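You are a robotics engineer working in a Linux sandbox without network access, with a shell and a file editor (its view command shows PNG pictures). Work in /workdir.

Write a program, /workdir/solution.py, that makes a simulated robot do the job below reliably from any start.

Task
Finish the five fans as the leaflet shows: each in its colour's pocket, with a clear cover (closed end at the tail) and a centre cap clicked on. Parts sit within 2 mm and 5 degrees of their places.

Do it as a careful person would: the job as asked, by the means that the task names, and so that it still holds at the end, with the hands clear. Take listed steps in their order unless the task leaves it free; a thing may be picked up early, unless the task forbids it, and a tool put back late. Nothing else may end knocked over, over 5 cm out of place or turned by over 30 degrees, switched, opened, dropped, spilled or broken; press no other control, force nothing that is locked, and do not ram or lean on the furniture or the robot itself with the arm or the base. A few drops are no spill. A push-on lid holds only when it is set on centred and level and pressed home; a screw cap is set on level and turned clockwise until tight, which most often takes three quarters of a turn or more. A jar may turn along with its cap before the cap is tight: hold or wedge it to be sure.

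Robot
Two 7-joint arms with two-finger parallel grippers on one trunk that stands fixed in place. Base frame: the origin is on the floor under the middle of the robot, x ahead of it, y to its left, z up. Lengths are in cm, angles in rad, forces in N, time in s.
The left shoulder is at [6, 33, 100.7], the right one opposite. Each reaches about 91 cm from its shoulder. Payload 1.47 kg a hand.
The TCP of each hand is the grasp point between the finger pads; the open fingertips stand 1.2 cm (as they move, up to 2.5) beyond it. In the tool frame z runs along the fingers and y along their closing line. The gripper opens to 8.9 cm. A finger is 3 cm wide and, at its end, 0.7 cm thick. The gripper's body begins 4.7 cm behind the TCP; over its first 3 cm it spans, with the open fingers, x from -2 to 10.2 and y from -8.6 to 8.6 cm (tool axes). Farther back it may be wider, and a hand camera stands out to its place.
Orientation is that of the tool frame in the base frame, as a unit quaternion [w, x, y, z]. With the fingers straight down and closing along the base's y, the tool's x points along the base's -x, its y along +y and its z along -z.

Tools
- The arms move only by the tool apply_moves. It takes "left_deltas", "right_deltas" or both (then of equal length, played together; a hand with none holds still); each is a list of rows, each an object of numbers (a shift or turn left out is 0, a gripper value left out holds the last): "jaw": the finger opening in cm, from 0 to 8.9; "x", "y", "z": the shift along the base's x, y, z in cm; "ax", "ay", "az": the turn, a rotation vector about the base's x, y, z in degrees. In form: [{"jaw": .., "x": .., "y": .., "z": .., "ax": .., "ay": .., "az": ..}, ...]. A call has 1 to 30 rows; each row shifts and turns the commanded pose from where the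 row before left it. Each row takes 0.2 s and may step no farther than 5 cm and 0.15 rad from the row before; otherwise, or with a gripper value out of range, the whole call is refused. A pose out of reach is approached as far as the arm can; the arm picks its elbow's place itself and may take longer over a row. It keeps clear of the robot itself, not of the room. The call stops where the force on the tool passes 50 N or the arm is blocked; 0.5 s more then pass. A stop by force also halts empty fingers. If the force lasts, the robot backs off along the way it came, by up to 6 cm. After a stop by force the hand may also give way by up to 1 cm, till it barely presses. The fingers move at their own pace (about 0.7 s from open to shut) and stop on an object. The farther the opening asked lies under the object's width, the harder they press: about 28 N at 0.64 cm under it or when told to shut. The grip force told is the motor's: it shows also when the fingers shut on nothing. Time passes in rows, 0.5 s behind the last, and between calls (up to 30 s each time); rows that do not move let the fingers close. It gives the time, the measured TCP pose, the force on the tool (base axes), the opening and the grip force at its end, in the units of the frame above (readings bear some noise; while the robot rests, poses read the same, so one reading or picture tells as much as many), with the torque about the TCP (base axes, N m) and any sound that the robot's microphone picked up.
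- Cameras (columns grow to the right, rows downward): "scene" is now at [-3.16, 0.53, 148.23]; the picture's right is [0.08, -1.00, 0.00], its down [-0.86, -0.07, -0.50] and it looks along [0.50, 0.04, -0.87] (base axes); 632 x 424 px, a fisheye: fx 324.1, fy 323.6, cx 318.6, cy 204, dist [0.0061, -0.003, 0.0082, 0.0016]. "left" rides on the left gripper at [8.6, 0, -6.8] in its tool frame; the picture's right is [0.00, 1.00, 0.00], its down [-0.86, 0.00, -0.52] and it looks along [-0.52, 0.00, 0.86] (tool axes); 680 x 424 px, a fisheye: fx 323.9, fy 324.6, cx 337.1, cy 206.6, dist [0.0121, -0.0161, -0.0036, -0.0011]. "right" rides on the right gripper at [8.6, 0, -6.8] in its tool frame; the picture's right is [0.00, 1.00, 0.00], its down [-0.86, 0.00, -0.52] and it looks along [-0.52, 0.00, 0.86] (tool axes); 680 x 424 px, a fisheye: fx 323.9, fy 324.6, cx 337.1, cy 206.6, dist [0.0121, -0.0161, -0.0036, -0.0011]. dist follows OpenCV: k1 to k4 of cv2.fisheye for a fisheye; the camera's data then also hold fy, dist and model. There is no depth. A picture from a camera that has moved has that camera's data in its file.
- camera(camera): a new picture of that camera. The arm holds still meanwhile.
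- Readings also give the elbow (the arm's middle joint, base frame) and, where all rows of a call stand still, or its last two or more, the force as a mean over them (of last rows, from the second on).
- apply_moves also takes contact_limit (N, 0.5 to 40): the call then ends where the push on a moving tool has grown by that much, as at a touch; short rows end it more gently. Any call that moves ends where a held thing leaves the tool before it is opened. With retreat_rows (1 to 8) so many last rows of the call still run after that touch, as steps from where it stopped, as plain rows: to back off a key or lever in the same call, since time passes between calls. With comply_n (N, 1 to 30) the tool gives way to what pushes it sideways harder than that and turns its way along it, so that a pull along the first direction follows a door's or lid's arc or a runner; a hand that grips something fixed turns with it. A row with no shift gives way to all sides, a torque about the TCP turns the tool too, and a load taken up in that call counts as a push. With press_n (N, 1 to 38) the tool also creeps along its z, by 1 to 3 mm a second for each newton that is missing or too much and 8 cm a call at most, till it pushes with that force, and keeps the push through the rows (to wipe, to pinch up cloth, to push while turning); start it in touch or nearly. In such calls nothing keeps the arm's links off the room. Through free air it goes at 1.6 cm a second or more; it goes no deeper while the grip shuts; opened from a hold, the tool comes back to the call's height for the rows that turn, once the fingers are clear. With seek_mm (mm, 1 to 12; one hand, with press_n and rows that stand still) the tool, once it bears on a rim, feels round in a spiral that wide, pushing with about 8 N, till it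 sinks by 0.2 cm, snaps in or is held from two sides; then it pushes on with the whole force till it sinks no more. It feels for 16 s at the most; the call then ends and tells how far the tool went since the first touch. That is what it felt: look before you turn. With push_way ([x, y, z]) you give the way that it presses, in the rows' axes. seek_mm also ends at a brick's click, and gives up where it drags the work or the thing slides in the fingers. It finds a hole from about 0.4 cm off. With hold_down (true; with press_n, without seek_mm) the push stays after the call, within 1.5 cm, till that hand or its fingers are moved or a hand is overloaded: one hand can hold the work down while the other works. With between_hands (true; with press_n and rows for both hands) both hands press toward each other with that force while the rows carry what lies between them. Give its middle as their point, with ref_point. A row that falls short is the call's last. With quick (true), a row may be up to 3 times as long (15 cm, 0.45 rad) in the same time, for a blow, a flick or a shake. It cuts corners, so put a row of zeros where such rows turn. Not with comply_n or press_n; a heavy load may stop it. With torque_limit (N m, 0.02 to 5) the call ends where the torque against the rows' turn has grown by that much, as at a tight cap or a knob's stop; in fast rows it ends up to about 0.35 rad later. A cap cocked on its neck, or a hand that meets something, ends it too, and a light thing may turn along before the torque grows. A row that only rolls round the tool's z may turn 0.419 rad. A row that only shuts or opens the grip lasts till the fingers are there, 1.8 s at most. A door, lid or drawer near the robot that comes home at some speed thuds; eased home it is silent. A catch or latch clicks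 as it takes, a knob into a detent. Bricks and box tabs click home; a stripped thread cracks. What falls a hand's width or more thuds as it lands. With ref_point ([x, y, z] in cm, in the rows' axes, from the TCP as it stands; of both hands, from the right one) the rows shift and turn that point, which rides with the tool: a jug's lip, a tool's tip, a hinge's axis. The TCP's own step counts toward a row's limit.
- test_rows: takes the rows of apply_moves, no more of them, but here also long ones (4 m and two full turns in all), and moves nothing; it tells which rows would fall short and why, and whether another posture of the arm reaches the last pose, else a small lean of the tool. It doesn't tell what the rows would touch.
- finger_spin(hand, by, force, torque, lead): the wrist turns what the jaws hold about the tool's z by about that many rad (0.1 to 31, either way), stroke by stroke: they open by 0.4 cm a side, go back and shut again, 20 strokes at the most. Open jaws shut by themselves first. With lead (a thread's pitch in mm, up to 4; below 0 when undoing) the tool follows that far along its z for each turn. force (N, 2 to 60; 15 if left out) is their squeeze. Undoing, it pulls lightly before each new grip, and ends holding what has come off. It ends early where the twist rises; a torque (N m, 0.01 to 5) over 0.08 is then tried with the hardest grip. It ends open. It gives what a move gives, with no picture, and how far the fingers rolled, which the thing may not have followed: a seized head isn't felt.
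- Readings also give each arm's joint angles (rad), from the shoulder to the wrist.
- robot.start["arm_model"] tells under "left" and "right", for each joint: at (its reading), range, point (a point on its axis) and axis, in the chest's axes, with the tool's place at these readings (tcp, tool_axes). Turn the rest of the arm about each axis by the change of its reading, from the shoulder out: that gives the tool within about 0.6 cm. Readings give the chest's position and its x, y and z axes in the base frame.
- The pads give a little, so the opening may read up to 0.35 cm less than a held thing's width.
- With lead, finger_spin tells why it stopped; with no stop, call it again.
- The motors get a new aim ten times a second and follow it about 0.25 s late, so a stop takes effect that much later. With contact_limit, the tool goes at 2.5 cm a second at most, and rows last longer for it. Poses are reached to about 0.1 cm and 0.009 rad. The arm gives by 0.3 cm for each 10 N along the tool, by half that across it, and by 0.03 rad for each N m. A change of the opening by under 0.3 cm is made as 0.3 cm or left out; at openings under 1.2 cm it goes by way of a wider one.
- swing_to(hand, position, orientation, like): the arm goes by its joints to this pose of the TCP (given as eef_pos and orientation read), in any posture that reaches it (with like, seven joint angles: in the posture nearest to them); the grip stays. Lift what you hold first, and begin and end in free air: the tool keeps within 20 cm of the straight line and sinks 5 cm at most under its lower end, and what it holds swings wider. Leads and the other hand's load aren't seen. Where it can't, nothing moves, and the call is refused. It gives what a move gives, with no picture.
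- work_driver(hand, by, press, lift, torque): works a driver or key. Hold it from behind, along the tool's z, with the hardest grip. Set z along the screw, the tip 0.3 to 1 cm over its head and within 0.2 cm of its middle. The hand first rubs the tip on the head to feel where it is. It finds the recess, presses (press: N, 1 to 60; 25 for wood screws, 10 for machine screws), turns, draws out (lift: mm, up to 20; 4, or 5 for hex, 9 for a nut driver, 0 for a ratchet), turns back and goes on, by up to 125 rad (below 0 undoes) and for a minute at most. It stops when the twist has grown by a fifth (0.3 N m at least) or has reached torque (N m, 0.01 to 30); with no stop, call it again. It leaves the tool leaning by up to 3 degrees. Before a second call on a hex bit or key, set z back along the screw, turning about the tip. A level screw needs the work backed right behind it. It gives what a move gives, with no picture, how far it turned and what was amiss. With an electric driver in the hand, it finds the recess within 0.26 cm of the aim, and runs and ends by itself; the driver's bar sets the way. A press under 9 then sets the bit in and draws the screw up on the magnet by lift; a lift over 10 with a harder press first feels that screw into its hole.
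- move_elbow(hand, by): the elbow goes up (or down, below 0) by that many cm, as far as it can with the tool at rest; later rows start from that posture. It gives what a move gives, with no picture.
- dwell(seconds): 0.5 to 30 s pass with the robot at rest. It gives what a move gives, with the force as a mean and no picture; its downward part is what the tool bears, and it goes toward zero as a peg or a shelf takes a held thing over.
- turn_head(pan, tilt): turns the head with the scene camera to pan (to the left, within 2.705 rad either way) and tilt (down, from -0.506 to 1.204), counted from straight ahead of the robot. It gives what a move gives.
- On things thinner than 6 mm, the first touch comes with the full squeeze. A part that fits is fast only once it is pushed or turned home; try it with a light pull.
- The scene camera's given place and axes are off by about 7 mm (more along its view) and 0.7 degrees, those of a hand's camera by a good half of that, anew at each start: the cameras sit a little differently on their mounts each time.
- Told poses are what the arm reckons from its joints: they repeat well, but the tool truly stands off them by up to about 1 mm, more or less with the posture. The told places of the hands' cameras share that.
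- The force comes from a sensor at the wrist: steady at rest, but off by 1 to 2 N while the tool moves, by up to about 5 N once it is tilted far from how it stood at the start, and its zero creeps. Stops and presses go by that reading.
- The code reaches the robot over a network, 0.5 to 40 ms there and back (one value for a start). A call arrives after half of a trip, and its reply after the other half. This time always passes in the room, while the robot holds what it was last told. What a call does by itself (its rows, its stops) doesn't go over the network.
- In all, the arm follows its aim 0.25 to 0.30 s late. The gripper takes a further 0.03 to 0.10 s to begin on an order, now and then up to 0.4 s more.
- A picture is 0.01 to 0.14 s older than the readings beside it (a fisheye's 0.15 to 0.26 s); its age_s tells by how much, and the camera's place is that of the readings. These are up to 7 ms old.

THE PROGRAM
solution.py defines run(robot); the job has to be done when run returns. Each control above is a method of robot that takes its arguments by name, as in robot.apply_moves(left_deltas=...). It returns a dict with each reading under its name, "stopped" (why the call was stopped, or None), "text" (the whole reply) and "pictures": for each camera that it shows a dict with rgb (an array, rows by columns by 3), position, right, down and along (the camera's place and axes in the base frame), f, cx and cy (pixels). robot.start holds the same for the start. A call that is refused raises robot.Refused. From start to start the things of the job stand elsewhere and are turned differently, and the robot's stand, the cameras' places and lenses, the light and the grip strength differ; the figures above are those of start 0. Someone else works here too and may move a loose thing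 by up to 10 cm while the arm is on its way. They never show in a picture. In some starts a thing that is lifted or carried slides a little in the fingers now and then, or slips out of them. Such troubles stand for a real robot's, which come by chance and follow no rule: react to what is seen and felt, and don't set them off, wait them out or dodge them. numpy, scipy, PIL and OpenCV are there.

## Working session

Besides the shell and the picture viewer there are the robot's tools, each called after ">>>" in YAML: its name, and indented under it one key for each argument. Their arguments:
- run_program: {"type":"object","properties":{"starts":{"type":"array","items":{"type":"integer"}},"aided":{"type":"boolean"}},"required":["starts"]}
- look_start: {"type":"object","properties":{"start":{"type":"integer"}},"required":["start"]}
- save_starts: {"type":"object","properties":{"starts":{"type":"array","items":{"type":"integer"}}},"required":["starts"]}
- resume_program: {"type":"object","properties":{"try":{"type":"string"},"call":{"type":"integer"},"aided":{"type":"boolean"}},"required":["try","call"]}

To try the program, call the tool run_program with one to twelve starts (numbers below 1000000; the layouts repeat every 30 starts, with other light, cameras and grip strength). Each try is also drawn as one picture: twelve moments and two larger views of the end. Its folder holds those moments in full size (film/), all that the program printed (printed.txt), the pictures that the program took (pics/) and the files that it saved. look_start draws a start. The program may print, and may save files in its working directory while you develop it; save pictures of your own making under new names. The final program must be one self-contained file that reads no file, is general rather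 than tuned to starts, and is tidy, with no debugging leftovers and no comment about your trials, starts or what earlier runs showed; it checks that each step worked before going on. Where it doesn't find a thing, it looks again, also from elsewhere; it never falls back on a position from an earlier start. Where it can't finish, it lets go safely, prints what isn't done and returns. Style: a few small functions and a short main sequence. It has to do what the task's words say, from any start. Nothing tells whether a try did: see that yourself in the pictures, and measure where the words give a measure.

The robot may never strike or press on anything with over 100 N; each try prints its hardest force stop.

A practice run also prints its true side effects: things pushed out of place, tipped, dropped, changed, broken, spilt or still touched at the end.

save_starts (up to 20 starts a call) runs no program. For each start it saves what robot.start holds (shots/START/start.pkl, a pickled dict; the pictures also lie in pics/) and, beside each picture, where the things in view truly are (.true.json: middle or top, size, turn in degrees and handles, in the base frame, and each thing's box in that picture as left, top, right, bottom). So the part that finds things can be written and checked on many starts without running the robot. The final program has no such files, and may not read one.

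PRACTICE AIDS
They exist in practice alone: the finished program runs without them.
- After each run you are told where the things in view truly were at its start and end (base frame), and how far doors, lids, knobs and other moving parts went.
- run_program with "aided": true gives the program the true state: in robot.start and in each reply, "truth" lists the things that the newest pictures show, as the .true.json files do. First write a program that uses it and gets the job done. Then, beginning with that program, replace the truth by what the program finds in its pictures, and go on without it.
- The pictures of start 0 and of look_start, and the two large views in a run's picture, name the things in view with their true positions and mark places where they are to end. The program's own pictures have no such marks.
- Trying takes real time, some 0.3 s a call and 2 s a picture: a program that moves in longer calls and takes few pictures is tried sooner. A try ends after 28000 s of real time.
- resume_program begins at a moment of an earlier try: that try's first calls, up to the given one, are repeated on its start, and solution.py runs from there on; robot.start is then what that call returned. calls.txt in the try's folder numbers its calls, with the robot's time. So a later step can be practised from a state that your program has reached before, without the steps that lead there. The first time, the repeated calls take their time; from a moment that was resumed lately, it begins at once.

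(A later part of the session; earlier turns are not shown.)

>>> run_program:
  starts: [1,3,7,8,12,15,17,20,26,28]
  aided: true

```text
start 1: the program ran to its end; ended at 61 s after 51 calls; force stops 0; side effects: none; picture: runs/010_start1/film.png
truly, at the start (base frame, cm): unfinished fan middle [84.7, 42.5, 77.4], turned -7.0 degrees; unfinished fan middle [52.9, 36.9, 77.4], turned -99.0 degrees; unfinished fan middle [71.2, 40.6, 77.4], turned -101.0 degrees; unfinished fan middle [56.2, 50.1, 77.4], turned -96.0 degrees; unfinished fan middle [71.6, 58.8, 77.4], turned -89.0 degrees; handle cover middle [35.5, -11.3, 74.6], turned -138.0 degrees; centre cap middle [39.8, -23.3, 74.4], turned -34.0 degrees; handle cover middle [62.7, -19.3, 75.0], turned 0.0 degrees; centre cap middle [52.8, -35.9, 74.4], turned -135.0 degrees; handle cover middle [68.7, -19.1, 75.0], turned 3.0 degrees; centre cap middle [69.2, -31.6, 74.4], turned 20.0 degrees; handle cover middle [74.6, -18.9, 75.0], turned -2.0 degrees; centre cap middle [75.0, -26.9, 74.8], turned -88.0 degrees; handle cover middle [80.6, -18.7, 75.0], turned 4.0 degrees; centre cap middle [80.9, -26.7, 74.8], turned -88.0 degrees; push button middle [49.8, 76.0, 74.4], turned -90.0 degrees
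truly, at the end (base frame, cm): unfinished fan middle [84.7, 42.5, 77.4], turned -7.0 degrees; unfinished fan middle [52.9, 36.9, 77.4], turned -99.0 degrees; unfinished fan middle [71.2, 40.6, 77.4], turned -101.0 degrees; unfinished fan middle [56.2, 50.1, 77.4], turned -96.0 degrees; unfinished fan middle [71.6, 58.8, 77.4], turned -89.0 degrees; handle cover middle [35.5, -11.3, 74.6], turned -138.0 degrees; centre cap middle [39.8, -23.3, 74.4], turned -34.0 degrees; handle cover middle [62.7, -19.3, 75.0], turned 0.0 degrees; centre cap middle [52.8, -35.9, 74.4], turned -135.0 degrees; handle cover middle [68.7, -19.1, 75.0], turned 3.0 degrees; centre cap middle [69.2, -31.6, 74.4], turned 20.0 degrees; handle cover middle [74.6, -18.9, 75.0], turned -2.0 degrees; centre cap middle [75.0, -26.9, 74.8], turned -88.0 degrees; handle cover middle [80.6, -18.7, 75.0], turned 4.0 degrees; centre cap middle [80.9, -26.7, 74.8], turned -88.0 degrees; guard badge middle [56.3, 76.0, 74.5], turned -90.0 degrees
[70.7 11.2 75. ]
no ik right 6

start 3: the program ran to its end; ended at 67 s after 54 calls; force stops 0; side effects: none; picture: runs/010_start3/film.png
truly, at the start (base frame, cm): unfinished fan middle [83.0, 38.9, 77.4], turned 98.0 degrees; unfinished fan middle [57.3, 27.8, 77.4], turned -92.0 degrees; unfinished fan middle [77.9, 27.4, 77.4], turned -92.0 degrees; unfinished fan middle [65.7, 38.0, 77.4], turned -65.0 degrees; unfinished fan middle [56.6, 52.5, 77.4], turned 78.0 degrees; handle cover middle [54.3, -28.1, 75.0], turned 3.0 degrees; centre cap middle [54.3, -36.2, 74.8], turned -90.0 degrees; handle cover middle [60.3, -28.1, 75.0], turned -2.0 degrees; centre cap middle [52.4, -42.7, 74.4], turned -11.0 degrees; handle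 cover middle [66.3, -28.1, 75.0], turned 1.0 degrees; centre cap middle [74.2, -43.8, 74.4], turned -16.0 degrees; handle cover middle [72.3, -28.1, 75.0], turned -4.0 degrees; centre cap middle [73.9, -36.2, 74.8], turned 111.0 degrees; handle cover middle [87.0, -27.5, 74.6], turned -6.0 degrees; centre cap middle [84.9, -41.2, 74.4], turned -23.0 degrees
truly, at the end (base frame, cm): unfinished fan middle [83.0, 38.9, 77.4], turned 98.0 degrees; unfinished fan middle [57.3, 27.8, 77.4], turned -92.0 degrees; unfinished fan middle [77.9, 27.4, 77.4], turned -92.0 degrees; unfinished fan middle [65.7, 38.0, 77.4], turned -65.0 degrees; unfinished fan middle [56.6, 52.5, 77.4], turned 78.0 degrees; handle cover middle [54.3, -28.1, 75.0], turned 3.0 degrees; centre cap middle [54.3, -36.2, 74.8], turned -90.0 degrees; handle cover middle [60.3, -28.1, 75.0], turned -2.0 degrees; centre cap middle [52.4, -42.7, 74.4], turned -11.0 degrees; handle cover middle [66.3, -28.1, 75.0], turned 1.0 degrees; centre cap middle [74.2, -43.8, 74.4], turned -16.0 degrees; handle cover middle [72.3, -28.1, 75.0], turned -4.0 degrees; centre cap middle [73.9, -36.2, 74.8], turned 111.0 degrees; handle cover middle [87.0, -27.5, 74.6], turned -6.0 degrees; centre cap middle [84.9, -41.2, 74.4], turned -23.0 degrees; guard badge middle [61.3, 66.0, 74.5], turned -90.0 degrees
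[65.3  2.  75. ]

start 7: the program ran to its end; ended at 63 s after 51 calls; force stops 0; side effects: none; picture: runs/010_start7/film.png
truly, at the start (base frame, cm): unfinished fan middle [92.4, 38.4, 77.4], turned -149.0 degrees; unfinished fan middle [55.4, 27.4, 77.4], turned -87.0 degrees; unfinished fan middle [76.2, 31.1, 77.4], turned -84.0 degrees; unfinished fan middle [55.4, 36.9, 77.4], turned -86.0 degrees; unfinished fan middle [59.2, 47.5, 77.4], turned 62.0 degrees; handle cover middle [54.3, -28.1, 75.0], turned 3.0 degrees; centre cap middle [54.3, -36.2, 74.8], turned -90.0 degrees; handle cover middle [60.3, -28.1, 75.0], turned -2.0 degrees; centre cap middle [47.4, -32.5, 74.4], turned 111.0 degrees; handle cover middle [66.3, -28.1, 75.0], turned 1.0 degrees; centre cap middle [66.3, -36.2, 74.8], turned -90.0 degrees; handle cover middle [72.3, -28.1, 75.0], turned -4.0 degrees; centre cap middle [58.8, -47.7, 74.4], turned -68.0 degrees; handle cover middle [90.1, -31.4, 74.6], turned -126.0 degrees; centre cap middle [79.8, -47.3, 74.4], turned 16.0 degrees; flat parts tray middle [66.3, -30.2, 74.4], turned -90.0 degrees
truly, at the end (base frame, cm): unfinished fan middle [92.4, 38.4, 77.4], turned -149.0 degrees; unfinished fan middle [55.4, 27.4, 77.4], turned -87.0 degrees; unfinished fan middle [76.2, 31.1, 77.4], turned -84.0 degrees; unfinished fan middle [55.4, 36.9, 77.4], turned -86.0 degrees; unfinished fan middle [59.2, 47.5, 77.4], turned 62.0 degrees; handle cover middle [54.3, -28.1, 75.0], turned 3.0 degrees; centre cap middle [54.3, -36.2, 74.8], turned -90.0 degrees; handle cover middle [60.3, -28.1, 75.0], turned -2.0 degrees; centre cap middle [47.4, -32.5, 74.4], turned 111.0 degrees; handle cover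 middle [66.3, -28.1, 75.0], turned 1.0 degrees; centre cap middle [66.3, -36.2, 74.8], turned -90.0 degrees; handle cover middle [72.3, -28.1, 75.0], turned -4.0 degrees; centre cap middle [58.8, -47.7, 74.4], turned -68.0 degrees; handle cover middle [90.1, -31.4, 74.6], turned -126.0 degrees; centre cap middle [79.8, -47.3, 74.4], turned 16.0 degrees; guard badge middle [61.3, 66.0, 74.5], turned -90.0 degrees
[68.3  2.  75. ]
no ik right 0

start 8: the program ran to its end; ended at 68 s after 54 calls; force stops 0; side effects: none; picture: runs/010_start8/film.png
truly, at the start (base frame, cm): unfinished fan middle [70.2, 26.3, 77.4], turned -91.0 degrees; unfinished fan middle [40.8, 13.7, 77.4], turned -60.0 degrees; unfinished fan middle [68.0, 17.9, 77.4], turned -93.0 degrees; unfinished fan middle [42.5, 31.4, 77.4], turned -114.0 degrees; unfinished fan middle [62.7, 37.6, 77.4], turned -127.0 degrees; handle cover middle [49.3, -38.1, 75.0], turned 3.0 degrees; centre cap middle [38.6, -52.3, 74.4], turned -177.0 degrees; handle cover middle [55.3, -38.1, 75.0], turned -2.0 degrees; centre cap middle [55.3, -46.2, 74.8], turned -90.0 degrees; handle cover middle [61.3, -38.1, 75.0], turned 1.0 degrees; centre cap middle [60.4, -47.2, 74.8], turned 131.0 degrees; handle cover middle [67.3, -38.1, 75.0], turned -4.0 degrees; centre cap middle [65.8, -46.5, 74.8], turned 109.0 degrees; handle cover middle [84.0, -36.2, 74.6], turned -71.0 degrees; centre cap middle [74.9, -40.2, 74.8], turned -70.0 degrees; flat parts tray middle [61.3, -40.2, 74.4], turned -90.0 degrees
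truly, at the end (base frame, cm): unfinished fan middle [70.2, 26.3, 77.4], turned -91.0 degrees; unfinished fan middle [40.8, 13.7, 77.4], turned -60.0 degrees; unfinished fan middle [68.0, 17.9, 77.4], turned -93.0 degrees; unfinished fan middle [42.5, 31.4, 77.4], turned -114.0 degrees; unfinished fan middle [62.7, 37.6, 77.4], turned -127.0 degrees; handle cover middle [49.3, -38.1, 75.0], turned 3.0 degrees; centre cap middle [38.6, -52.3, 74.4], turned -177.0 degrees; handle cover middle [55.3, -38.1, 75.0], turned -2.0 degrees; centre cap middle [55.3, -46.2, 74.8], turned -90.0 degrees; handle cover middle [61.3, -38.1, 75.0], turned 1.0 degrees; centre cap middle [60.4, -47.2, 74.8], turned 131.0 degrees; handle cover middle [67.3, -38.1, 75.0], turned -4.0 degrees; centre cap middle [65.8, -46.5, 74.8], turned 109.0 degrees; handle cover middle [84.0, -36.2, 74.6], turned -71.0 degrees; centre cap middle [74.9, -40.2, 74.8], turned -70.0 degrees; rechargeable cell middle [51.3, 66.5, 75.8], turned 180.0 degrees
[63.3 -8.  75. ]

start 12: the program ran to its end; ended at 59 s after 51 calls; force stops 0; side effects: none; picture: runs/010_start12/film.png
truly, at the start (base frame, cm): unfinished fan middle [94.5, 38.6, 77.4], turned 138.0 degrees; unfinished fan middle [48.5, 25.7, 77.4], turned -75.0 degrees; unfinished fan middle [71.1, 27.9, 77.4], turned -91.0 degrees; unfinished fan middle [62.2, 38.0, 77.4], turned 106.0 degrees; unfinished fan middle [55.5, 51.6, 77.4], turned -77.0 degrees; handle cover middle [54.3, -28.1, 75.0], turned 3.0 degrees; centre cap middle [35.6, -21.7, 74.4], turned -53.0 degrees; handle cover middle [60.3, -28.1, 75.0], turned -2.0 degrees; centre cap middle [68.5, -47.1, 74.4], turned 160.0 degrees; handle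 cover middle [66.3, -28.1, 75.0], turned 1.0 degrees; centre cap middle [76.7, -43.1, 74.4], turned 127.0 degrees; handle cover middle [72.3, -28.1, 75.0], turned -4.0 degrees; centre cap middle [74.4, -37.0, 74.8], turned 38.0 degrees; handle cover middle [78.3, -28.1, 75.0], turned 2.0 degrees; centre cap middle [83.7, -40.0, 74.4], turned 87.0 degrees
truly, at the end (base frame, cm): unfinished fan middle [94.5, 38.6, 77.4], turned 138.0 degrees; unfinished fan middle [48.5, 25.7, 77.4], turned -75.0 degrees; unfinished fan middle [71.1, 27.9, 77.4], turned -91.0 degrees; unfinished fan middle [62.2, 38.0, 77.4], turned 106.0 degrees; unfinished fan middle [55.5, 51.6, 77.4], turned -77.0 degrees; handle cover middle [54.3, -28.1, 75.0], turned 3.0 degrees; centre cap middle [35.6, -21.7, 74.4], turned -53.0 degrees; handle cover middle [60.3, -28.1, 75.0], turned -2.0 degrees; centre cap middle [68.5, -47.1, 74.4], turned 160.0 degrees; handle cover middle [66.3, -28.1, 75.0], turned 1.0 degrees; centre cap middle [76.7, -43.1, 74.4], turned 127.0 degrees; handle cover middle [72.3, -28.1, 75.0], turned -4.0 degrees; centre cap middle [74.4, -37.0, 74.8], turned 38.0 degrees; handle cover middle [78.3, -28.1, 75.0], turned 2.0 degrees; centre cap middle [83.7, -40.0, 74.4], turned 87.0 degrees; guard badge middle [61.3, 66.0, 74.5], turned -90.0 degrees
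[68.3  2.  75. ]
no ik right 0

start 15: the program ran to its end; ended at 62 s after 51 calls; force stops 0; side effects: none; picture: runs/010_start15/film.png
truly, at the start (base frame, cm): unfinished fan middle [83.2, 38.8, 77.4], turned 64.0 degrees; unfinished fan middle [55.4, 27.8, 77.4], turned -93.0 degrees; unfinished fan middle [78.6, 29.1, 77.4], turned -90.0 degrees; unfinished fan middle [64.2, 39.1, 77.4], turned -61.0 degrees; unfinished fan middle [66.9, 49.6, 77.4], turned 86.0 degrees; handle cover middle [54.3, -28.1, 75.0], turned 3.0 degrees; centre cap middle [42.6, -41.8, 74.4], turned -79.0 degrees; handle cover middle [60.3, -28.1, 75.0], turned -2.0 degrees; centre cap middle [58.7, -45.5, 74.4], turned -126.0 degrees; handle cover middle [66.4, -27.2, 75.0], turned 4.0 degrees; centre cap middle [66.3, -36.2, 74.8], turned -90.0 degrees; handle cover middle [74.9, -27.8, 75.0], turned -93.0 degrees; centre cap middle [64.0, -43.5, 74.4], turned 170.0 degrees; handle cover middle [87.7, -27.5, 74.6], turned -38.0 degrees; centre cap middle [78.6, -46.7, 74.4], turned -130.0 degrees; flat parts tray middle [66.3, -30.2, 74.4], turned -90.0 degrees
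truly, at the end (base frame, cm): unfinished fan middle [83.2, 38.8, 77.4], turned 64.0 degrees; unfinished fan middle [55.4, 27.8, 77.4], turned -93.0 degrees; unfinished fan middle [78.6, 29.1, 77.4], turned -90.0 degrees; unfinished fan middle [64.2, 39.1, 77.4], turned -61.0 degrees; unfinished fan middle [66.9, 49.6, 77.4], turned 86.0 degrees; handle cover middle [54.3, -28.1, 75.0], turned 3.0 degrees; centre cap middle [42.6, -41.8, 74.4], turned -79.0 degrees; handle cover middle [60.3, -28.1, 75.0], turned -2.0 degrees; centre cap middle [58.7, -45.5, 74.4], turned -126.0 degrees; handle cover middle [66.4, -27.2, 75.0], turned 4.0 degrees; centre cap middle [66.3, -36.2, 74.8], turned -90.0 degrees; handle cover middle [74.9, -27.8, 75.0], turned -93.0 degrees; centre cap middle [64.0, -43.5, 74.4], turned 170.0 degrees; handle cover middle [87.7, -27.5, 74.6], turned -38.0 degrees; centre cap middle [78.6, -46.7, 74.4], turned -130.0 degrees; guard badge middle [61.3, 66.0, 74.5], turned -90.0 degrees
[68.4  2.3 75. ]
no ik right 0

start 17: the program ran to its end; ended at 59 s after 51 calls; force stops 0; side effects: none; picture: runs/010_start17/film.png
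truly, at the start (base frame, cm): unfinished fan middle [87.2, 34.6, 77.4], turned 61.0 degrees; unfinished fan middle [52.4, 21.6, 77.4], turned -87.0 degrees; unfinished fan middle [81.8, 23.4, 77.4], turned -94.0 degrees; unfinished fan middle [61.6, 30.5, 77.4], turned -89.0 degrees; unfinished fan middle [59.6, 41.3, 77.4], turned -115.0 degrees; handle cover middle [43.5, -24.7, 74.6], turned 126.0 degrees; centre cap middle [43.7, -39.4, 74.4], turned 65.0 degrees; handle cover middle [58.9, -31.4, 75.0], turned 33.0 degrees; centre cap middle [64.5, -48.3, 74.4], turned -121.0 degrees; handle cover middle [66.3, -33.1, 75.0], turned 1.0 degrees; centre cap middle [64.0, -41.4, 74.8], turned -105.0 degrees; handle cover middle [72.3, -33.1, 75.0], turned -4.0 degrees; centre cap middle [71.6, -42.1, 74.8], turned -163.0 degrees; handle cover middle [78.3, -33.1, 75.0], turned 2.0 degrees; centre cap middle [88.8, -42.5, 74.4], turned -103.0 degrees; flat parts tray middle [66.3, -35.2, 74.4], turned -90.0 degrees
truly, at the end (base frame, cm): unfinished fan middle [87.2, 34.6, 77.4], turned 61.0 degrees; unfinished fan middle [52.4, 21.6, 77.4], turned -87.0 degrees; unfinished fan middle [81.8, 23.4, 77.4], turned -94.0 degrees; unfinished fan middle [61.6, 30.5, 77.4], turned -89.0 degrees; unfinished fan middle [59.6, 41.3, 77.4], turned -115.0 degrees; handle cover middle [43.5, -24.7, 74.6], turned 126.0 degrees; centre cap middle [43.7, -39.4, 74.4], turned 65.0 degrees; handle cover middle [58.9, -31.4, 75.0], turned 33.0 degrees; centre cap middle [64.5, -48.3, 74.4], turned -121.0 degrees; handle cover middle [66.3, -33.1, 75.0], turned 1.0 degrees; centre cap middle [64.0, -41.4, 74.8], turned -105.0 degrees; handle cover middle [72.3, -33.1, 75.0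], turned -4.0 degrees; centre cap middle [71.6, -42.1, 74.8], turned -163.0 degrees; handle cover middle [78.3, -33.1, 75.0], turned 2.0 degrees; centre cap middle [88.8, -42.5, 74.4], turned -103.0 degrees; guard badge middle [61.3, 61.0, 74.5], turned -90.0 degrees
[68.3 -3.  75. ]
no ik left 0

start 20: the program crashed; ended at 30 s after 26 calls; force stops 0; side effects: none; picture: runs/010_start20/film.png
truly, at the start (base frame, cm): unfinished fan middle [78.7, 46.2, 77.4], turned -94.0 degrees; unfinished fan middle [51.3, 37.1, 77.4], turned -90.0 degrees; unfinished fan middle [76.6, 37.1, 77.4], turned -92.0 degrees; unfinished fan middle [55.4, 44.2, 77.4], turned -93.0 degrees; unfinished fan middle [69.9, 56.4, 77.4], turned -100.0 degrees; handle cover middle [54.3, -18.1, 75.0], turned 3.0 degrees; centre cap middle [38.9, -26.9, 74.4], turned 53.0 degrees; handle cover middle [60.3, -18.1, 75.0], turned -2.0 degrees; centre cap middle [55.9, -27.1, 74.8], turned -145.0 degrees; handle cover middle [66.3, -18.1, 75.0], turned 1.0 degrees; centre cap middle [54.9, -36.8, 74.4], turned -127.0 degrees; handle cover middle [72.3, -18.1, 75.0], turned -4.0 degrees; centre cap middle [66.7, -35.8, 74.4], turned 52.0 degrees; handle cover middle [78.3, -18.1, 75.0], turned 2.0 degrees; centre cap middle [85.6, -31.3, 74.4], turned 170.0 degrees
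truly, at the end (base frame, cm): unfinished fan middle [78.7, 46.2, 77.4], turned -94.0 degrees; unfinished fan middle [51.3, 37.1, 77.4], turned -90.0 degrees; unfinished fan middle [76.6, 37.1, 77.4], turned -92.0 degrees; unfinished fan middle [55.4, 44.2, 77.4], turned -93.0 degrees; unfinished fan middle [69.9, 56.4, 77.4], turned -100.0 degrees; handle cover middle [54.3, -18.1, 75.0], turned 3.0 degrees; centre cap middle [38.9, -26.9, 74.4], turned 53.0 degrees; handle cover middle [60.3, -18.1, 75.0], turned -2.0 degrees; centre cap middle [55.9, -27.1, 74.8], turned -145.0 degrees; handle cover middle [66.3, -18.1, 75.0], turned 1.0 degrees; centre cap middle [54.9, -36.8, 74.4], turned -127.0 degrees; handle cover middle [72.3, -18.1, 75.0], turned -4.0 degrees; centre cap middle [66.7, -35.8, 74.4], turned 52.0 degrees; handle cover middle [78.3, -18.1, 75.0], turned 2.0 degrees; centre cap middle [85.6, -31.3, 74.4], turned 170.0 degrees; flat parts tray middle [66.3, -20.2, 74.4], turned -90.0 degrees
[68.3 12.  75. ]
no ik right 6
Traceback (most recent call last):
  File "solution.py", line 101, in run
    b.go(h,[38,52*s,104],lean(20*s,10))
    ~~~~^^^^^^^^^^^^^^^^^^^^^^^^^^^^^^^
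  File "solution.py", line 69, in go
    return s.swing(h,p,R,like=s.k[h].ik(p,R))
           ~~~~~~~^^^^^^^^^^^^^^^^^^^^^^^^^^^
  File "solution.py", line 31, in swing
    return s.upd(s.r.swing_to(hand=h,position=list(map(float,p)),orientation=matq(R),**kw))
                 ~~~~~~~~~~~~^^^^^^^^^^^^^^^^^^^^^^^^^^^^^^^^^^^^^^^^^^^^^^^^^^^^^^^^^^^^^
Refused: it found no way there; nothing moved

start 26: the program ran to its end; ended at 67 s after 54 calls; force stops 0; side effects: none; picture: runs/010_start26/film.png
truly, at the start (base frame, cm): unfinished fan middle [88.0, 27.3, 77.4], turned 173.0 degrees; unfinished fan middle [48.2, 16.7, 77.4], turned -78.0 degrees; unfinished fan middle [72.0, 20.7, 77.4], turned -92.0 degrees; unfinished fan middle [48.9, 26.0, 77.4], turned -92.0 degrees; unfinished fan middle [72.6, 37.9, 77.4], turned -15.0 degrees; handle cover middle [40.9, -35.3, 74.6], turned 13.0 degrees; centre cap middle [39.1, -47.2, 74.4], turned 160.0 degrees; handle cover middle [52.5, -39.4, 75.0], turned 156.0 degrees; centre cap middle [51.5, -54.9, 74.4], turned 176.0 degrees; handle cover middle [61.3, -38.1, 75.0], turned 1.0 degrees; centre cap middle [62.2, -46.9, 74.8], turned -171.0 degrees; handle cover middle [67.3, -38.1, 75.0], turned -4.0 degrees; centre cap middle [67.3, -46.2, 74.8], turned -90.0 degrees; handle cover middle [73.3, -38.1, 75.0], turned 2.0 degrees; centre cap middle [63.7, -55.9, 74.4], turned -59.0 degrees; flat parts tray middle [61.3, -40.2, 74.4], turned -90.0 degrees
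truly, at the end (base frame, cm): unfinished fan middle [88.0, 27.3, 77.4], turned 173.0 degrees; unfinished fan middle [48.2, 16.7, 77.4], turned -78.0 degrees; unfinished fan middle [72.0, 20.7, 77.4], turned -92.0 degrees; unfinished fan middle [48.9, 26.0, 77.4], turned -92.0 degrees; unfinished fan middle [72.6, 37.9, 77.4], turned -15.0 degrees; handle cover middle [40.9, -35.3, 74.6], turned 13.0 degrees; centre cap middle [39.1, -47.2, 74.4], turned 160.0 degrees; handle cover middle [52.5, -39.4, 75.0], turned 156.0 degrees; centre cap middle [51.5, -54.9, 74.4], turned 176.0 degrees; handle cover middle [61.3, -38.1, 75.0], turned 1.0 degrees; centre cap middle [62.2, -46.9, 74.8], turned -171.0 degrees; handle cover middle [67.3, -38.1, 75.0], turned -4.0 degrees; centre cap middle [67.3, -46.2, 74.8], turned -90.0 degrees; handle cover middle [73.3, -38.1, 75.0], turned 2.0 degrees; centre cap middle [63.7, -55.9, 74.4], turned -59.0 degrees; rechargeable cell middle [51.3, 66.5, 75.8], turned 180.0 degrees
[63.3 -8.  75. ]

start 28: the program ran to its end; ended at 58 s after 51 calls; force stops 0; side effects: none; picture: runs/010_start28/film.png
truly, at the start (base frame, cm): unfinished fan middle [84.0, 33.7, 77.4], turned -70.0 degrees; unfinished fan middle [50.9, 27.0, 77.4], turned -100.0 degrees; unfinished fan middle [75.4, 18.8, 77.4], turned 13.0 degrees; unfinished fan middle [56.8, 36.5, 77.4], turned -90.0 degrees; unfinished fan middle [65.1, 46.8, 77.4], turned 67.0 degrees; handle cover middle [33.6, -11.4, 74.6], turned 179.0 degrees; centre cap middle [35.6, -27.9, 74.4], turned 177.0 degrees; handle cover middle [56.4, -27.2, 75.0], turned -16.0 degrees; centre cap middle [54.9, -36.0, 74.8], turned -98.0 degrees; handle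 cover middle [66.3, -28.1, 75.0], turned 1.0 degrees; centre cap middle [63.0, -37.9, 74.8], turned 177.0 degrees; handle cover middle [72.3, -28.1, 75.0], turned -4.0 degrees; centre cap middle [72.3, -36.2, 74.8], turned -90.0 degrees; handle cover middle [78.3, -28.1, 75.0], turned 2.0 degrees; centre cap middle [88.6, -31.2, 74.4], turned 66.0 degrees; flat parts tray middle [66.3, -30.2, 74.4], turned -90.0 degrees
truly, at the end (base frame, cm): unfinished fan middle [84.0, 33.7, 77.4], turned -70.0 degrees; unfinished fan middle [50.9, 27.0, 77.4], turned -100.0 degrees; unfinished fan middle [75.4, 18.8, 77.4], turned 13.0 degrees; unfinished fan middle [56.8, 36.5, 77.4], turned -90.0 degrees; unfinished fan middle [65.1, 46.8, 77.4], turned 67.0 degrees; handle cover middle [33.6, -11.4, 74.6], turned 179.0 degrees; centre cap middle [35.6, -27.9, 74.4], turned 177.0 degrees; handle cover middle [56.4, -27.2, 75.0], turned -16.0 degrees; centre cap middle [54.9, -36.0, 74.8], turned -98.0 degrees; handle cover middle [66.3, -28.1, 75.0], turned 1.0 degrees; centre cap middle [63.0, -37.9, 74.8], turned 177.0 degrees; handle cover middle [72.3, -28.1, 75.0], turned -4.0 degrees; centre cap middle [72.3, -36.2, 74.8], turned -90.0 degrees; handle cover middle [78.3, -28.1, 75.0], turned 2.0 degrees; centre cap middle [88.6, -31.2, 74.4], turned 66.0 degrees; guard badge middle [61.3, 66.0, 74.5], turned -90.0 degrees
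[68.3  2.  75. ]
no ik right 0
```

```bash
cd /workdir; ls runs; df -h /workdir | tail -1
```

```text
002_start1
004_start0
005_start0
006_start0
007_start0
008_start0
009_start0
010_start1
010_start12
010_start15
010_start17
010_start20
010_start26
010_start28
010_start3
010_start7
010_start8
/dev/vda        252G  1.9G   80G   3% /
```

```bash
cd /workdir && ls -la . dev runs v | head -150 && cat dev/base.py
```

```text
.:
total 40
drwxr-xr-x  8 agent agent 4096 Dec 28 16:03 .
drwxr-xr-x 22 root  root  4096 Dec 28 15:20 ..
drwxr-xr-x  2 agent agent 4096 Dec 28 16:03 dev
drwxr-xr-x  2 agent agent 4096 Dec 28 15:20 pics
drwxr-xr-x 19 agent agent 4096 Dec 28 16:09 runs
drwxr-xr-x 32 agent agent 4096 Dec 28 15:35 shots
-rw-r--r--  1 agent agent 5478 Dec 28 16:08 solution.py
drwxr-xr-x  3 agent agent 4096 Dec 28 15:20 start0
drwxr-xr-x  2 agent agent 4096 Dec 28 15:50 v

dev:
total 2552
drwxr-xr-x 2 agent agent    4096 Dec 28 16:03 .
drwxr-xr-x 8 agent agent    4096 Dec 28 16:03 ..
-rw-r--r-- 1 agent agent    1785 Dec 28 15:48 ba.py
-rw-r--r-- 1 agent agent    4290 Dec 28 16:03 base.py
-rw-r--r-- 1 agent agent    1457 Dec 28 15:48 cam.py
-rw-r--r-- 1 agent agent    1930 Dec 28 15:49 edge.py
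-rw-r--r-- 1 agent agent    2478 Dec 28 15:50 fitfan.py
-rw-r--r-- 1 agent agent    2155 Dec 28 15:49 fitjig.py
-rw-r--r-- 1 agent agent     293 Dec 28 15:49 fix0.pkl
-rw-r--r-- 1 agent agent    5880 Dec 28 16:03 head.py
-rw-r--r-- 1 agent agent     682 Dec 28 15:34 mont.py
-rw-r--r-- 1 agent agent    1007 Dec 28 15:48 o1.py
-rw-r--r-- 1 agent agent     847 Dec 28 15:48 o2.py
-rw-r--r-- 1 agent agent     381 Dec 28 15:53 show.py
-rw-r--r-- 1 agent agent 2538851 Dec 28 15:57 start0.pkl
-rw-r--r-- 1 agent agent     544 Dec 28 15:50 t_ik.py
-rw-r--r-- 1 agent agent     630 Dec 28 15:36 tab.py

runs:
total 76
drwxr-xr-x 19 agent agent 4096 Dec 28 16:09 .
drwxr-xr-x  8 agent agent 4096 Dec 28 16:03 ..
drwxr-xr-x  3 agent agent 4096 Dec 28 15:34 002_start1
drwxr-xr-x  4 agent agent 4096 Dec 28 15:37 004_start0
drwxr-xr-x  4 agent agent 4096 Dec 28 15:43 005_start0
drwxr-xr-x  4 agent agent 4096 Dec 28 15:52 006_start0
drwxr-xr-x  4 agent agent 4096 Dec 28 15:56 007_start0
drwxr-xr-x  4 agent agent 4096 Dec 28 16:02 008_start0
drwxr-xr-x  4 agent agent 4096 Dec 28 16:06 009_start0
drwxr-xr-x  4 agent agent 4096 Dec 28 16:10 010_start1
drwxr-xr-x  4 agent agent 4096 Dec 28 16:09 010_start12
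drwxr-xr-x  4 agent agent 4096 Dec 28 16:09 010_start15
drwxr-xr-x  4 agent agent 4096 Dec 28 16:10 010_start17
drwxr-xr-x  4 agent agent 4096 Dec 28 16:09 010_start20
drwxr-xr-x  4 agent agent 4096 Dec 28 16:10 010_start26
drwxr-xr-x  4 agent agent 4096 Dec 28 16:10 010_start28
drwxr-xr-x  4 agent agent 4096 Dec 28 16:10 010_start3
drwxr-xr-x  4 agent agent 4096 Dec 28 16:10 010_start7
drwxr-xr-x  4 agent agent 4096 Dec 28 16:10 010_start8

v:
total 4836
drwxr-xr-x 2 agent agent    4096 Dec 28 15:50 .
drwxr-xr-x 8 agent agent    4096 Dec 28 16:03 ..
-rw-r--r-- 1 agent agent 1718799 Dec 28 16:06 a.png
-rw-r--r-- 1 agent agent 1749203 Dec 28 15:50 b.png
-rw-r--r-- 1 agent agent 1469790 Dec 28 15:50 c.png
import numpy as np, cv2, pickle, json
from scipy.spatial.transform import Rotation as Rot
def qmat(q): return Rot.from_quat([q[1],q[2],q[3],q[0]]).as_matrix()
def matq(R):
    q=Rot.from_matrix(R).as_quat(); return [float(q[3]),float(q[0]),float(q[1]),float(q[2])]
def Rz(d): return Rot.from_euler('z',d,degrees=True).as_matrix()
def Ry(d): return Rot.from_euler('y',d,degrees=True).as_matrix()
def Rx(d): return Rot.from_euler('x',d,degrees=True).as_matrix()
NEAR=np.diag([-1.,1,-1]); FAR=np.diag([1.,-1,-1])
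class Bot:
    def __init__(s,robot):
        s.r=robot; s.last=robot.start; s.log=[]
    def pose(s,h): return np.array(s.last[h+'_eef_pos']),qmat(s.last[h+'_orientation'])
    def upd(s,r):
        s.last={**s.last,**r}; return r
    def rows(s,h,rows,**kw):
        for i in range(0,len(rows),30):
            r=s.upd(s.r.apply_moves(**{h+'_deltas':rows[i:i+30]},**kw))
            if r['stopped']: break
        return r
    def move(s,h,p,R=None,jaw=None,step=4.0,**kw):
        p0,R0=s.pose(h)
        if R is None: R=R0
        d=np.array(p)-p0; w=Rot.from_matrix(R@R0.T).as_rotvec()
        n=int(max(1,np.ceil(np.linalg.norm(d)/step),np.ceil(np.linalg.norm(w)/0.14)))
        row=dict(zip(('x','y','z','ax','ay','az'),map(float,np.r_[d,np.degrees(w)]/n)))
        if jaw is not None: row['jaw']=jaw
        return s.rows(h,[row]*n,**kw)
    def swing(s,h,p,R,like=None):
        kw={} if like is None else {'like':list(map(float,like))}
        return s.upd(s.r.swing_to(hand=h,position=list(map(float,p)),orientation=matq(R),**kw))
    def pic(s,c,name=None):
        r=s.upd(s.r.camera(camera=c)); p=r['pictures'][c]
        s.log.append((name,c,p,{k:v for k,v in s.last.items() if k not in('pictures','arm_model')}))
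        return p
    def save(s,n='log.pkl'): pickle.dump(s.log,open(n,'wb'))
CAMP=np.array([8.6,0,-6.8]); CAMA=np.array([-0.5175,0,0.8557])
def lean(yaw,tilt,roll=0): return Rz(yaw)@Rx(roll)@Ry(-tilt)@FAR
def viewpose(target,dist,yaw,tilt,roll=0):
    R=lean(yaw,tilt,roll); cam=np.array(target)-dist*(R@CAMA)
    return cam-R@CAMP,R
class Kin:
    def __init__(s,start,h):
        m=start['arm_model'][h]; s.at=np.array(m['at']); s.pt=np.array(m['point'])+start['chest position']; s.ax=np.array(m['axis']); s.ax/=np.linalg.norm(s.ax,axis=1)[:,None]
        s.tcp=np.array(m['tcp'])+start['chest position']; s.R=np.array(m['tool_axes']).T; s.lim=np.array(m['range'])
    def fk(s,q):
        R=np.eye(3);t=np.zeros(3);P=[];A=[]
        for p,a,d in zip(s.pt,s.ax,q-s.at):
            P.append(R@p+t);A.append(R@a)
            R=R@cv2.Rodrigues(a*d)[0]; t=P[-1]-R@p
        return R@s.tcp+t,R@s.R,np.array(P),np.array(A)
    def ik(s,p,R):
        d=np.array(p)-s.pt[0]; az=np.arctan2(d[1],d[0]); yaw=np.arctan2(R[0,1],-R[1,1])
        q=np.array([az*np.sign(s.ax[0,2]),.4,0,1.7,0,1.,np.sign(s.ax[0,2])*((az-yaw+np.pi)%(2*np.pi)-np.pi)]); F=[0,1,3,4,5,6]
        for _ in range(40):
            t,Q,P,A=s.fk(q); e=np.r_[(p-t)/30,cv2.Rodrigues(R@Q.T)[0].ravel()]
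            if np.linalg.norm(e)<1e-3: return q
            J=np.c_[np.cross(A,t-P)/30,A][F].T
            dq=np.linalg.solve(J.T@J+1e-4*np.eye(6),J.T@e); q[F]+=dq/max(1,np.abs(dq).max()/.4)
        return None
def tipdrop(jaw,tilt):
    L=np.interp(jaw,[0,2.2,3.2,5.2,7,8.9],[2.48,2.57,2.53,2.3,1.9,1.3]); t=np.radians(tilt)
    return L*np.cos(t)+1.5*abs(np.sin(t))
class Exp(Bot):
    def __init__(s,robot):
        super().__init__(robot); st=robot.start
        s.k={h:Kin(st,h) for h in('left','right')} if 'arm_model' in st else None
    def go(s,h,p,R): 
        return s.swing(h,p,R,like=s.k[h].ik(p,R))
    def exact(s,h,p,R=None,**kw):
        s.move(h,p,R,**kw); s.rows(h,[{}])
        p0,R0=s.pose(h); s.move(h,p,R); 
    def say(s,h,tag,r=None):
        r=r or s.last
        extra=[l for l in r['text'].split('\n') if not any(l.startswith(k) for k in('left_','right_','chest','head','time','left j','right j'))]
        print(tag,r[h+'_eef_pos'],'F',r[h+'_force'],'T',r[h+'_wrist_torque'],'w',r[h+'_width'],r[h+'_finger_force'],extra)
    def truth(s,name,near):
        T=[t for t in s.last['truth'] if name in t['name']]
        t=min(T,key=lambda t:np.hypot(t['centre'][0]-near[0],t['centre'][1]-near[1])); return t['name'],t['centre'],t['yaw'],t['tilt'],t['foot_top_z']
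```

```bash
cd /workdir && cat dev/cam.py dev/edge.py dev/fitjig.py dev/mont.py dev/show.py
```

```text
import numpy as np, cv2, pickle
from scipy.spatial.transform import Rotation as Rot
from scipy.optimize import least_squares
class View:
    def __init__(s,p,fix=np.zeros(6)):
        s.p=p; s.rgb=p['rgb']
        A=np.array([p['right'],p['down'],p['along']]).T
        u,_,vt=np.linalg.svd(A); s.A0=u@vt; s.c0=np.array(p['position'])
        s.f=np.array([p['f'],p['fy']]); s.c=np.array([p['cx'],p['cy']]); s.k=p['dist']
        s.set(fix)
    def set(s,fix):
        s.pos=s.c0+s.A0@fix[:3]; s.A=s.A0@Rot.from_rotvec(fix[3:6]).as_matrix(); return s
    def proj(s,P):
        q=(np.asarray(P,float)-s.pos)@s.A
        r=np.hypot(q[...,0],q[...,1])+1e-9; t=np.arctan2(r,q[...,2]); t2=t*t
        d=t*(1+t2*(s.k[0]+t2*(s.k[1]+t2*(s.k[2]+t2*s.k[3]))))
        return q[...,:2]*(d/r)[...,None]*s.f+s.c
    def ray(s,uv):
        m=(np.asarray(uv,float)-s.c)/s.f; d=np.linalg.norm(m,axis=-1)+1e-9; t=d.copy()
        for _ in range(8):
            t2=t*t; t=d/(1+t2*(s.k[0]+t2*(s.k[1]+t2*(s.k[2]+t2*s.k[3]))))
        return np.concatenate([m*(np.sin(t)/d)[...,None],np.cos(t)[...,None]],-1)@s.A.T
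    def hit(s,uv,z):
        r=s.ray(uv); return s.pos+r*((z-s.pos[2])/r[...,2])[...,None]
    def ortho(s,x0,x1,y0,y1,z,res):
        xs=np.arange(x1,x0,-res); ys=np.arange(y1,y0,-res)
        P=np.stack(np.broadcast_arrays(xs[:,None],ys[None,:],z),-1)
        uv=s.proj(P).astype(np.float32)
        return cv2.remap(s.rgb,uv[...,0],uv[...,1],cv2.INTER_CUBIC)
from cam import *
from scipy.ndimage import gaussian_filter1d
def line(a,b,n):
    a,b=np.array(a,float),np.array(b,float); t=(np.arange(n)+.5)/n
    return np.c_[a+t[:,None]*(b-a),np.tile((b-a)/np.linalg.norm(b-a),(n,1))]
def rect(x0,x1,y0,y1,z,nx,ny,m=0.12):
    return np.vstack([line((x0+m,y0,z),(x1-m,y0,z),nx),line((x1,y0+m,z),(x1,y1-m,z),ny),line((x1-m,y1,z),(x0+m,y1,z),nx),line((x0,y1-m,z),(x0,y0+m,z),ny)])
def arc(r,z,n,a0=0,a1=360):
    a=np.radians(a0+(a1-a0)*(np.arange(n)+.5)/n); s=np.sign(a1-a0)
    return np.c_[r*np.cos(a),r*np.sin(a),np.full(n,z),-s*np.sin(a),s*np.cos(a),np.zeros(n)]
def place(E,p,R): return np.c_[E[:,:3]@R.T+p,E[:,3:6]@R.T]
def Rz(a): return Rot.from_euler('z',a).as_matrix()
def measure(v,E,reach,img=None):
    img=v.rgb.astype(np.float32).mean(2) if img is None else img
    uv=v.proj(E[:,:3]); t=v.proj(E[:,:3]+.01*E[:,3:6])-uv; t/=np.linalg.norm(t,axis=1)[:,None]
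    n=np.c_[-t[:,1],t[:,0]]
    s=np.arange(-reach-1.5,reach+1.51,.25)
    prof=0
    for k in(-1,0,1):
        g=(uv[:,None]+s[None,:,None]*n[:,None]+k*t[:,None]).astype(np.float32)
        prof=prof+cv2.remap(img,g[...,0],g[...,1],cv2.INTER_CUBIC)/3
    g=-gaussian_filter1d(prof,2.5,axis=1,order=1,mode='nearest')*4
    k=np.argmax(g[:,6:-6],1)+6; i=np.arange(len(k))
    a,b,c=g[i,k-1],g[i,k],g[i,k+1]
    ok=(b>=a)&(b>=c)&(b>4)
    off=s[k]+.25*np.clip(.5*(a-c)/np.minimum(a-2*b+c,-1e-6),-1,1)
    h,w=img.shape
    ok&=(uv[:,0]>reach+3)&(uv[:,0]<w-reach-3)&(uv[:,1]>reach+3)&(uv[:,1]<h-reach-3)&(np.linalg.norm(uv-v.c,axis=1)<315)
    ok&=~((uv[:,1]>240)&(abs(uv[:,0]-337)>85))&(uv[:,1]<385)
    return uv+off[:,None]*n,n,ok,b
def draw(v,E,s=2,ok=None):
    im=cv2.resize(v.rgb[:,:,::-1],None,fx=s,fy=s,interpolation=cv2.INTER_CUBIC)
    for i,p in enumerate(v.proj(E[:,:3])):
        cv2.circle(im,tuple(np.int32(((p+.5)*s-.5)*16)),16,(0,0,255) if ok is None or ok[i] else (255,0,0),-1,cv2.LINE_AA,4)
    return im
import sys; sys.path.insert(0,'dev')
from edge import *; from mont import mont
log=pickle.load(open('runs/005_start0/log.pkl','rb')); fx=pickle.load(open('dev/fix0.pkl','rb'))
G=dict(pitch=7.5,l0=-15.3,l1=-13.2,lw=2.8,h=0.85,s0=-11.4,s1=-10.0,si=1.62,so=2.15,t0=-12.75,t1=-12.25,tw=1.0,ri=2.66,ro=3.15)
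def model(g):
    one=np.vstack([rect(g['l0'],g['l1'],-g['lw'],g['lw'],0,4,8),rect(g['s0'],g['s1'],g['si'],g['so'],g['h'],2,1),rect(g['s0'],g['s1'],-g['so'],-g['si'],g['h'],2,1),
      rect(g['t0'],g['t1'],-g['tw'],g['tw'],g['h'],1,3)]+[arc(g['ro'],g['h'],4,a-20,a+20) for a in(0,110,-110)]+[arc(g['ri'],g['h'],4,a+20,a-20) for a in(0,110,-110)])
    return np.vstack([one+[0,k*g['pitch'],0,0,0,0] for k in range(-2,3)])
for hand in('left','right'):
    I=[i for i,l in enumerate(log) if l[1]==hand and l[0] in('jig',)]
    V=[View(log[i][2]) for i in I]; keys=list(G)
    x=np.r_[fx[hand],63.3,6.95,75.1,0,0,[G[k] for k in keys],0,0,0]
    def world(x): return place(model(dict(zip(keys,x[11:]))),x[6:9],Rz(x[9]))
    def setup(v,x):
        v.set(x[:6]); v.f=np.array([v.p['f'],v.p['fy']])*(1+x[-3]*FREE); v.c=np.array([v.p['cx'],v.p['cy']])+x[-2:]*FREE; return v
    for FREE in(0,1):
      for reach in(5,3,2,1.5,1.5):
        M=[measure(setup(v,x),world(x),reach) for v in V]
        def res(x):
            W=world(x)[:,:3]
            return np.concatenate([(((setup(v,x).proj(W)-m[0])*m[1]).sum(1)+x[10])[m[2]] for v,m in zip(V,M)]+[x[-3:]*1e-3])
        s=least_squares(res,x,loss='cauchy',f_scale=.4,x_scale='jac'); x=s.x
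      print(hand,np.round(x[:3],3),np.round(np.degrees(x[3:6]),3),np.round(x[6:9],3),np.degrees(x[9]).round(3),'bias',x[10].round(2),'med',np.median(abs(s.fun)).round(3),len(s.fun),x[-3:].round(4))
      print({k:round(float(a),3) for k,a in zip(keys,x[11:])})
      if FREE==0:
        fx[hand]=x[:6].copy()
        for i,v,m in zip(I,V,M):
            W=world(x)[:,:3]
            f=lambda d:(((setup(v,x).proj(W+d)-m[0])*m[1]).sum(1)+x[10])[m[2]]
            t=least_squares(f,np.zeros(3),loss='cauchy',f_scale=.4); print('   ',i,t.x.round(3),np.median(abs(t.fun)).round(3))
pickle.dump(fx,open('dev/fix0.pkl','wb'))
import sys,cv2,numpy as np
def mont(ims,cols,out,scale=1):
    ims=[cv2.imread(i) if isinstance(i,str) else i for i in ims]
    if scale!=1: ims=[cv2.resize(i,None,fx=scale,fy=scale,interpolation=cv2.INTER_AREA if scale<1 else cv2.INTER_CUBIC) for i in ims]
    h=max(i.shape[0] for i in ims);w=max(i.shape[1] for i in ims)
    rows=(len(ims)+cols-1)//cols
    M=np.zeros((rows*h,cols*w,3),np.uint8)
    for k,i in enumerate(ims):
        if i.ndim==2: i=cv2.cvtColor(i,cv2.COLOR_GRAY2BGR)
        M[k//cols*h:k//cols*h+i.shape[0],k%cols*w:k%cols*w+i.shape[1]]=i
    cv2.imwrite(out,M)
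if __name__=='__main__':
    mont(sys.argv[4:],int(sys.argv[1]),sys.argv[3],float(sys.argv[2]))
import sys,pickle,cv2
sys.path.insert(0,'dev'); from mont import mont
log=pickle.load(open(sys.argv[1]+'/log.pkl','rb'))
ims=[]
for i,(n,c,p,r) in enumerate(log):
    if n is not None and n.startswith(sys.argv[2]):
        im=p['rgb'][:,:,::-1].copy(); cv2.putText(im,f'{i} {n}',(5,20),0,0.6,(0,255,255),1); ims.append(im)
mont(ims,int(sys.argv[3]),sys.argv[5],float(sys.argv[4]))
```

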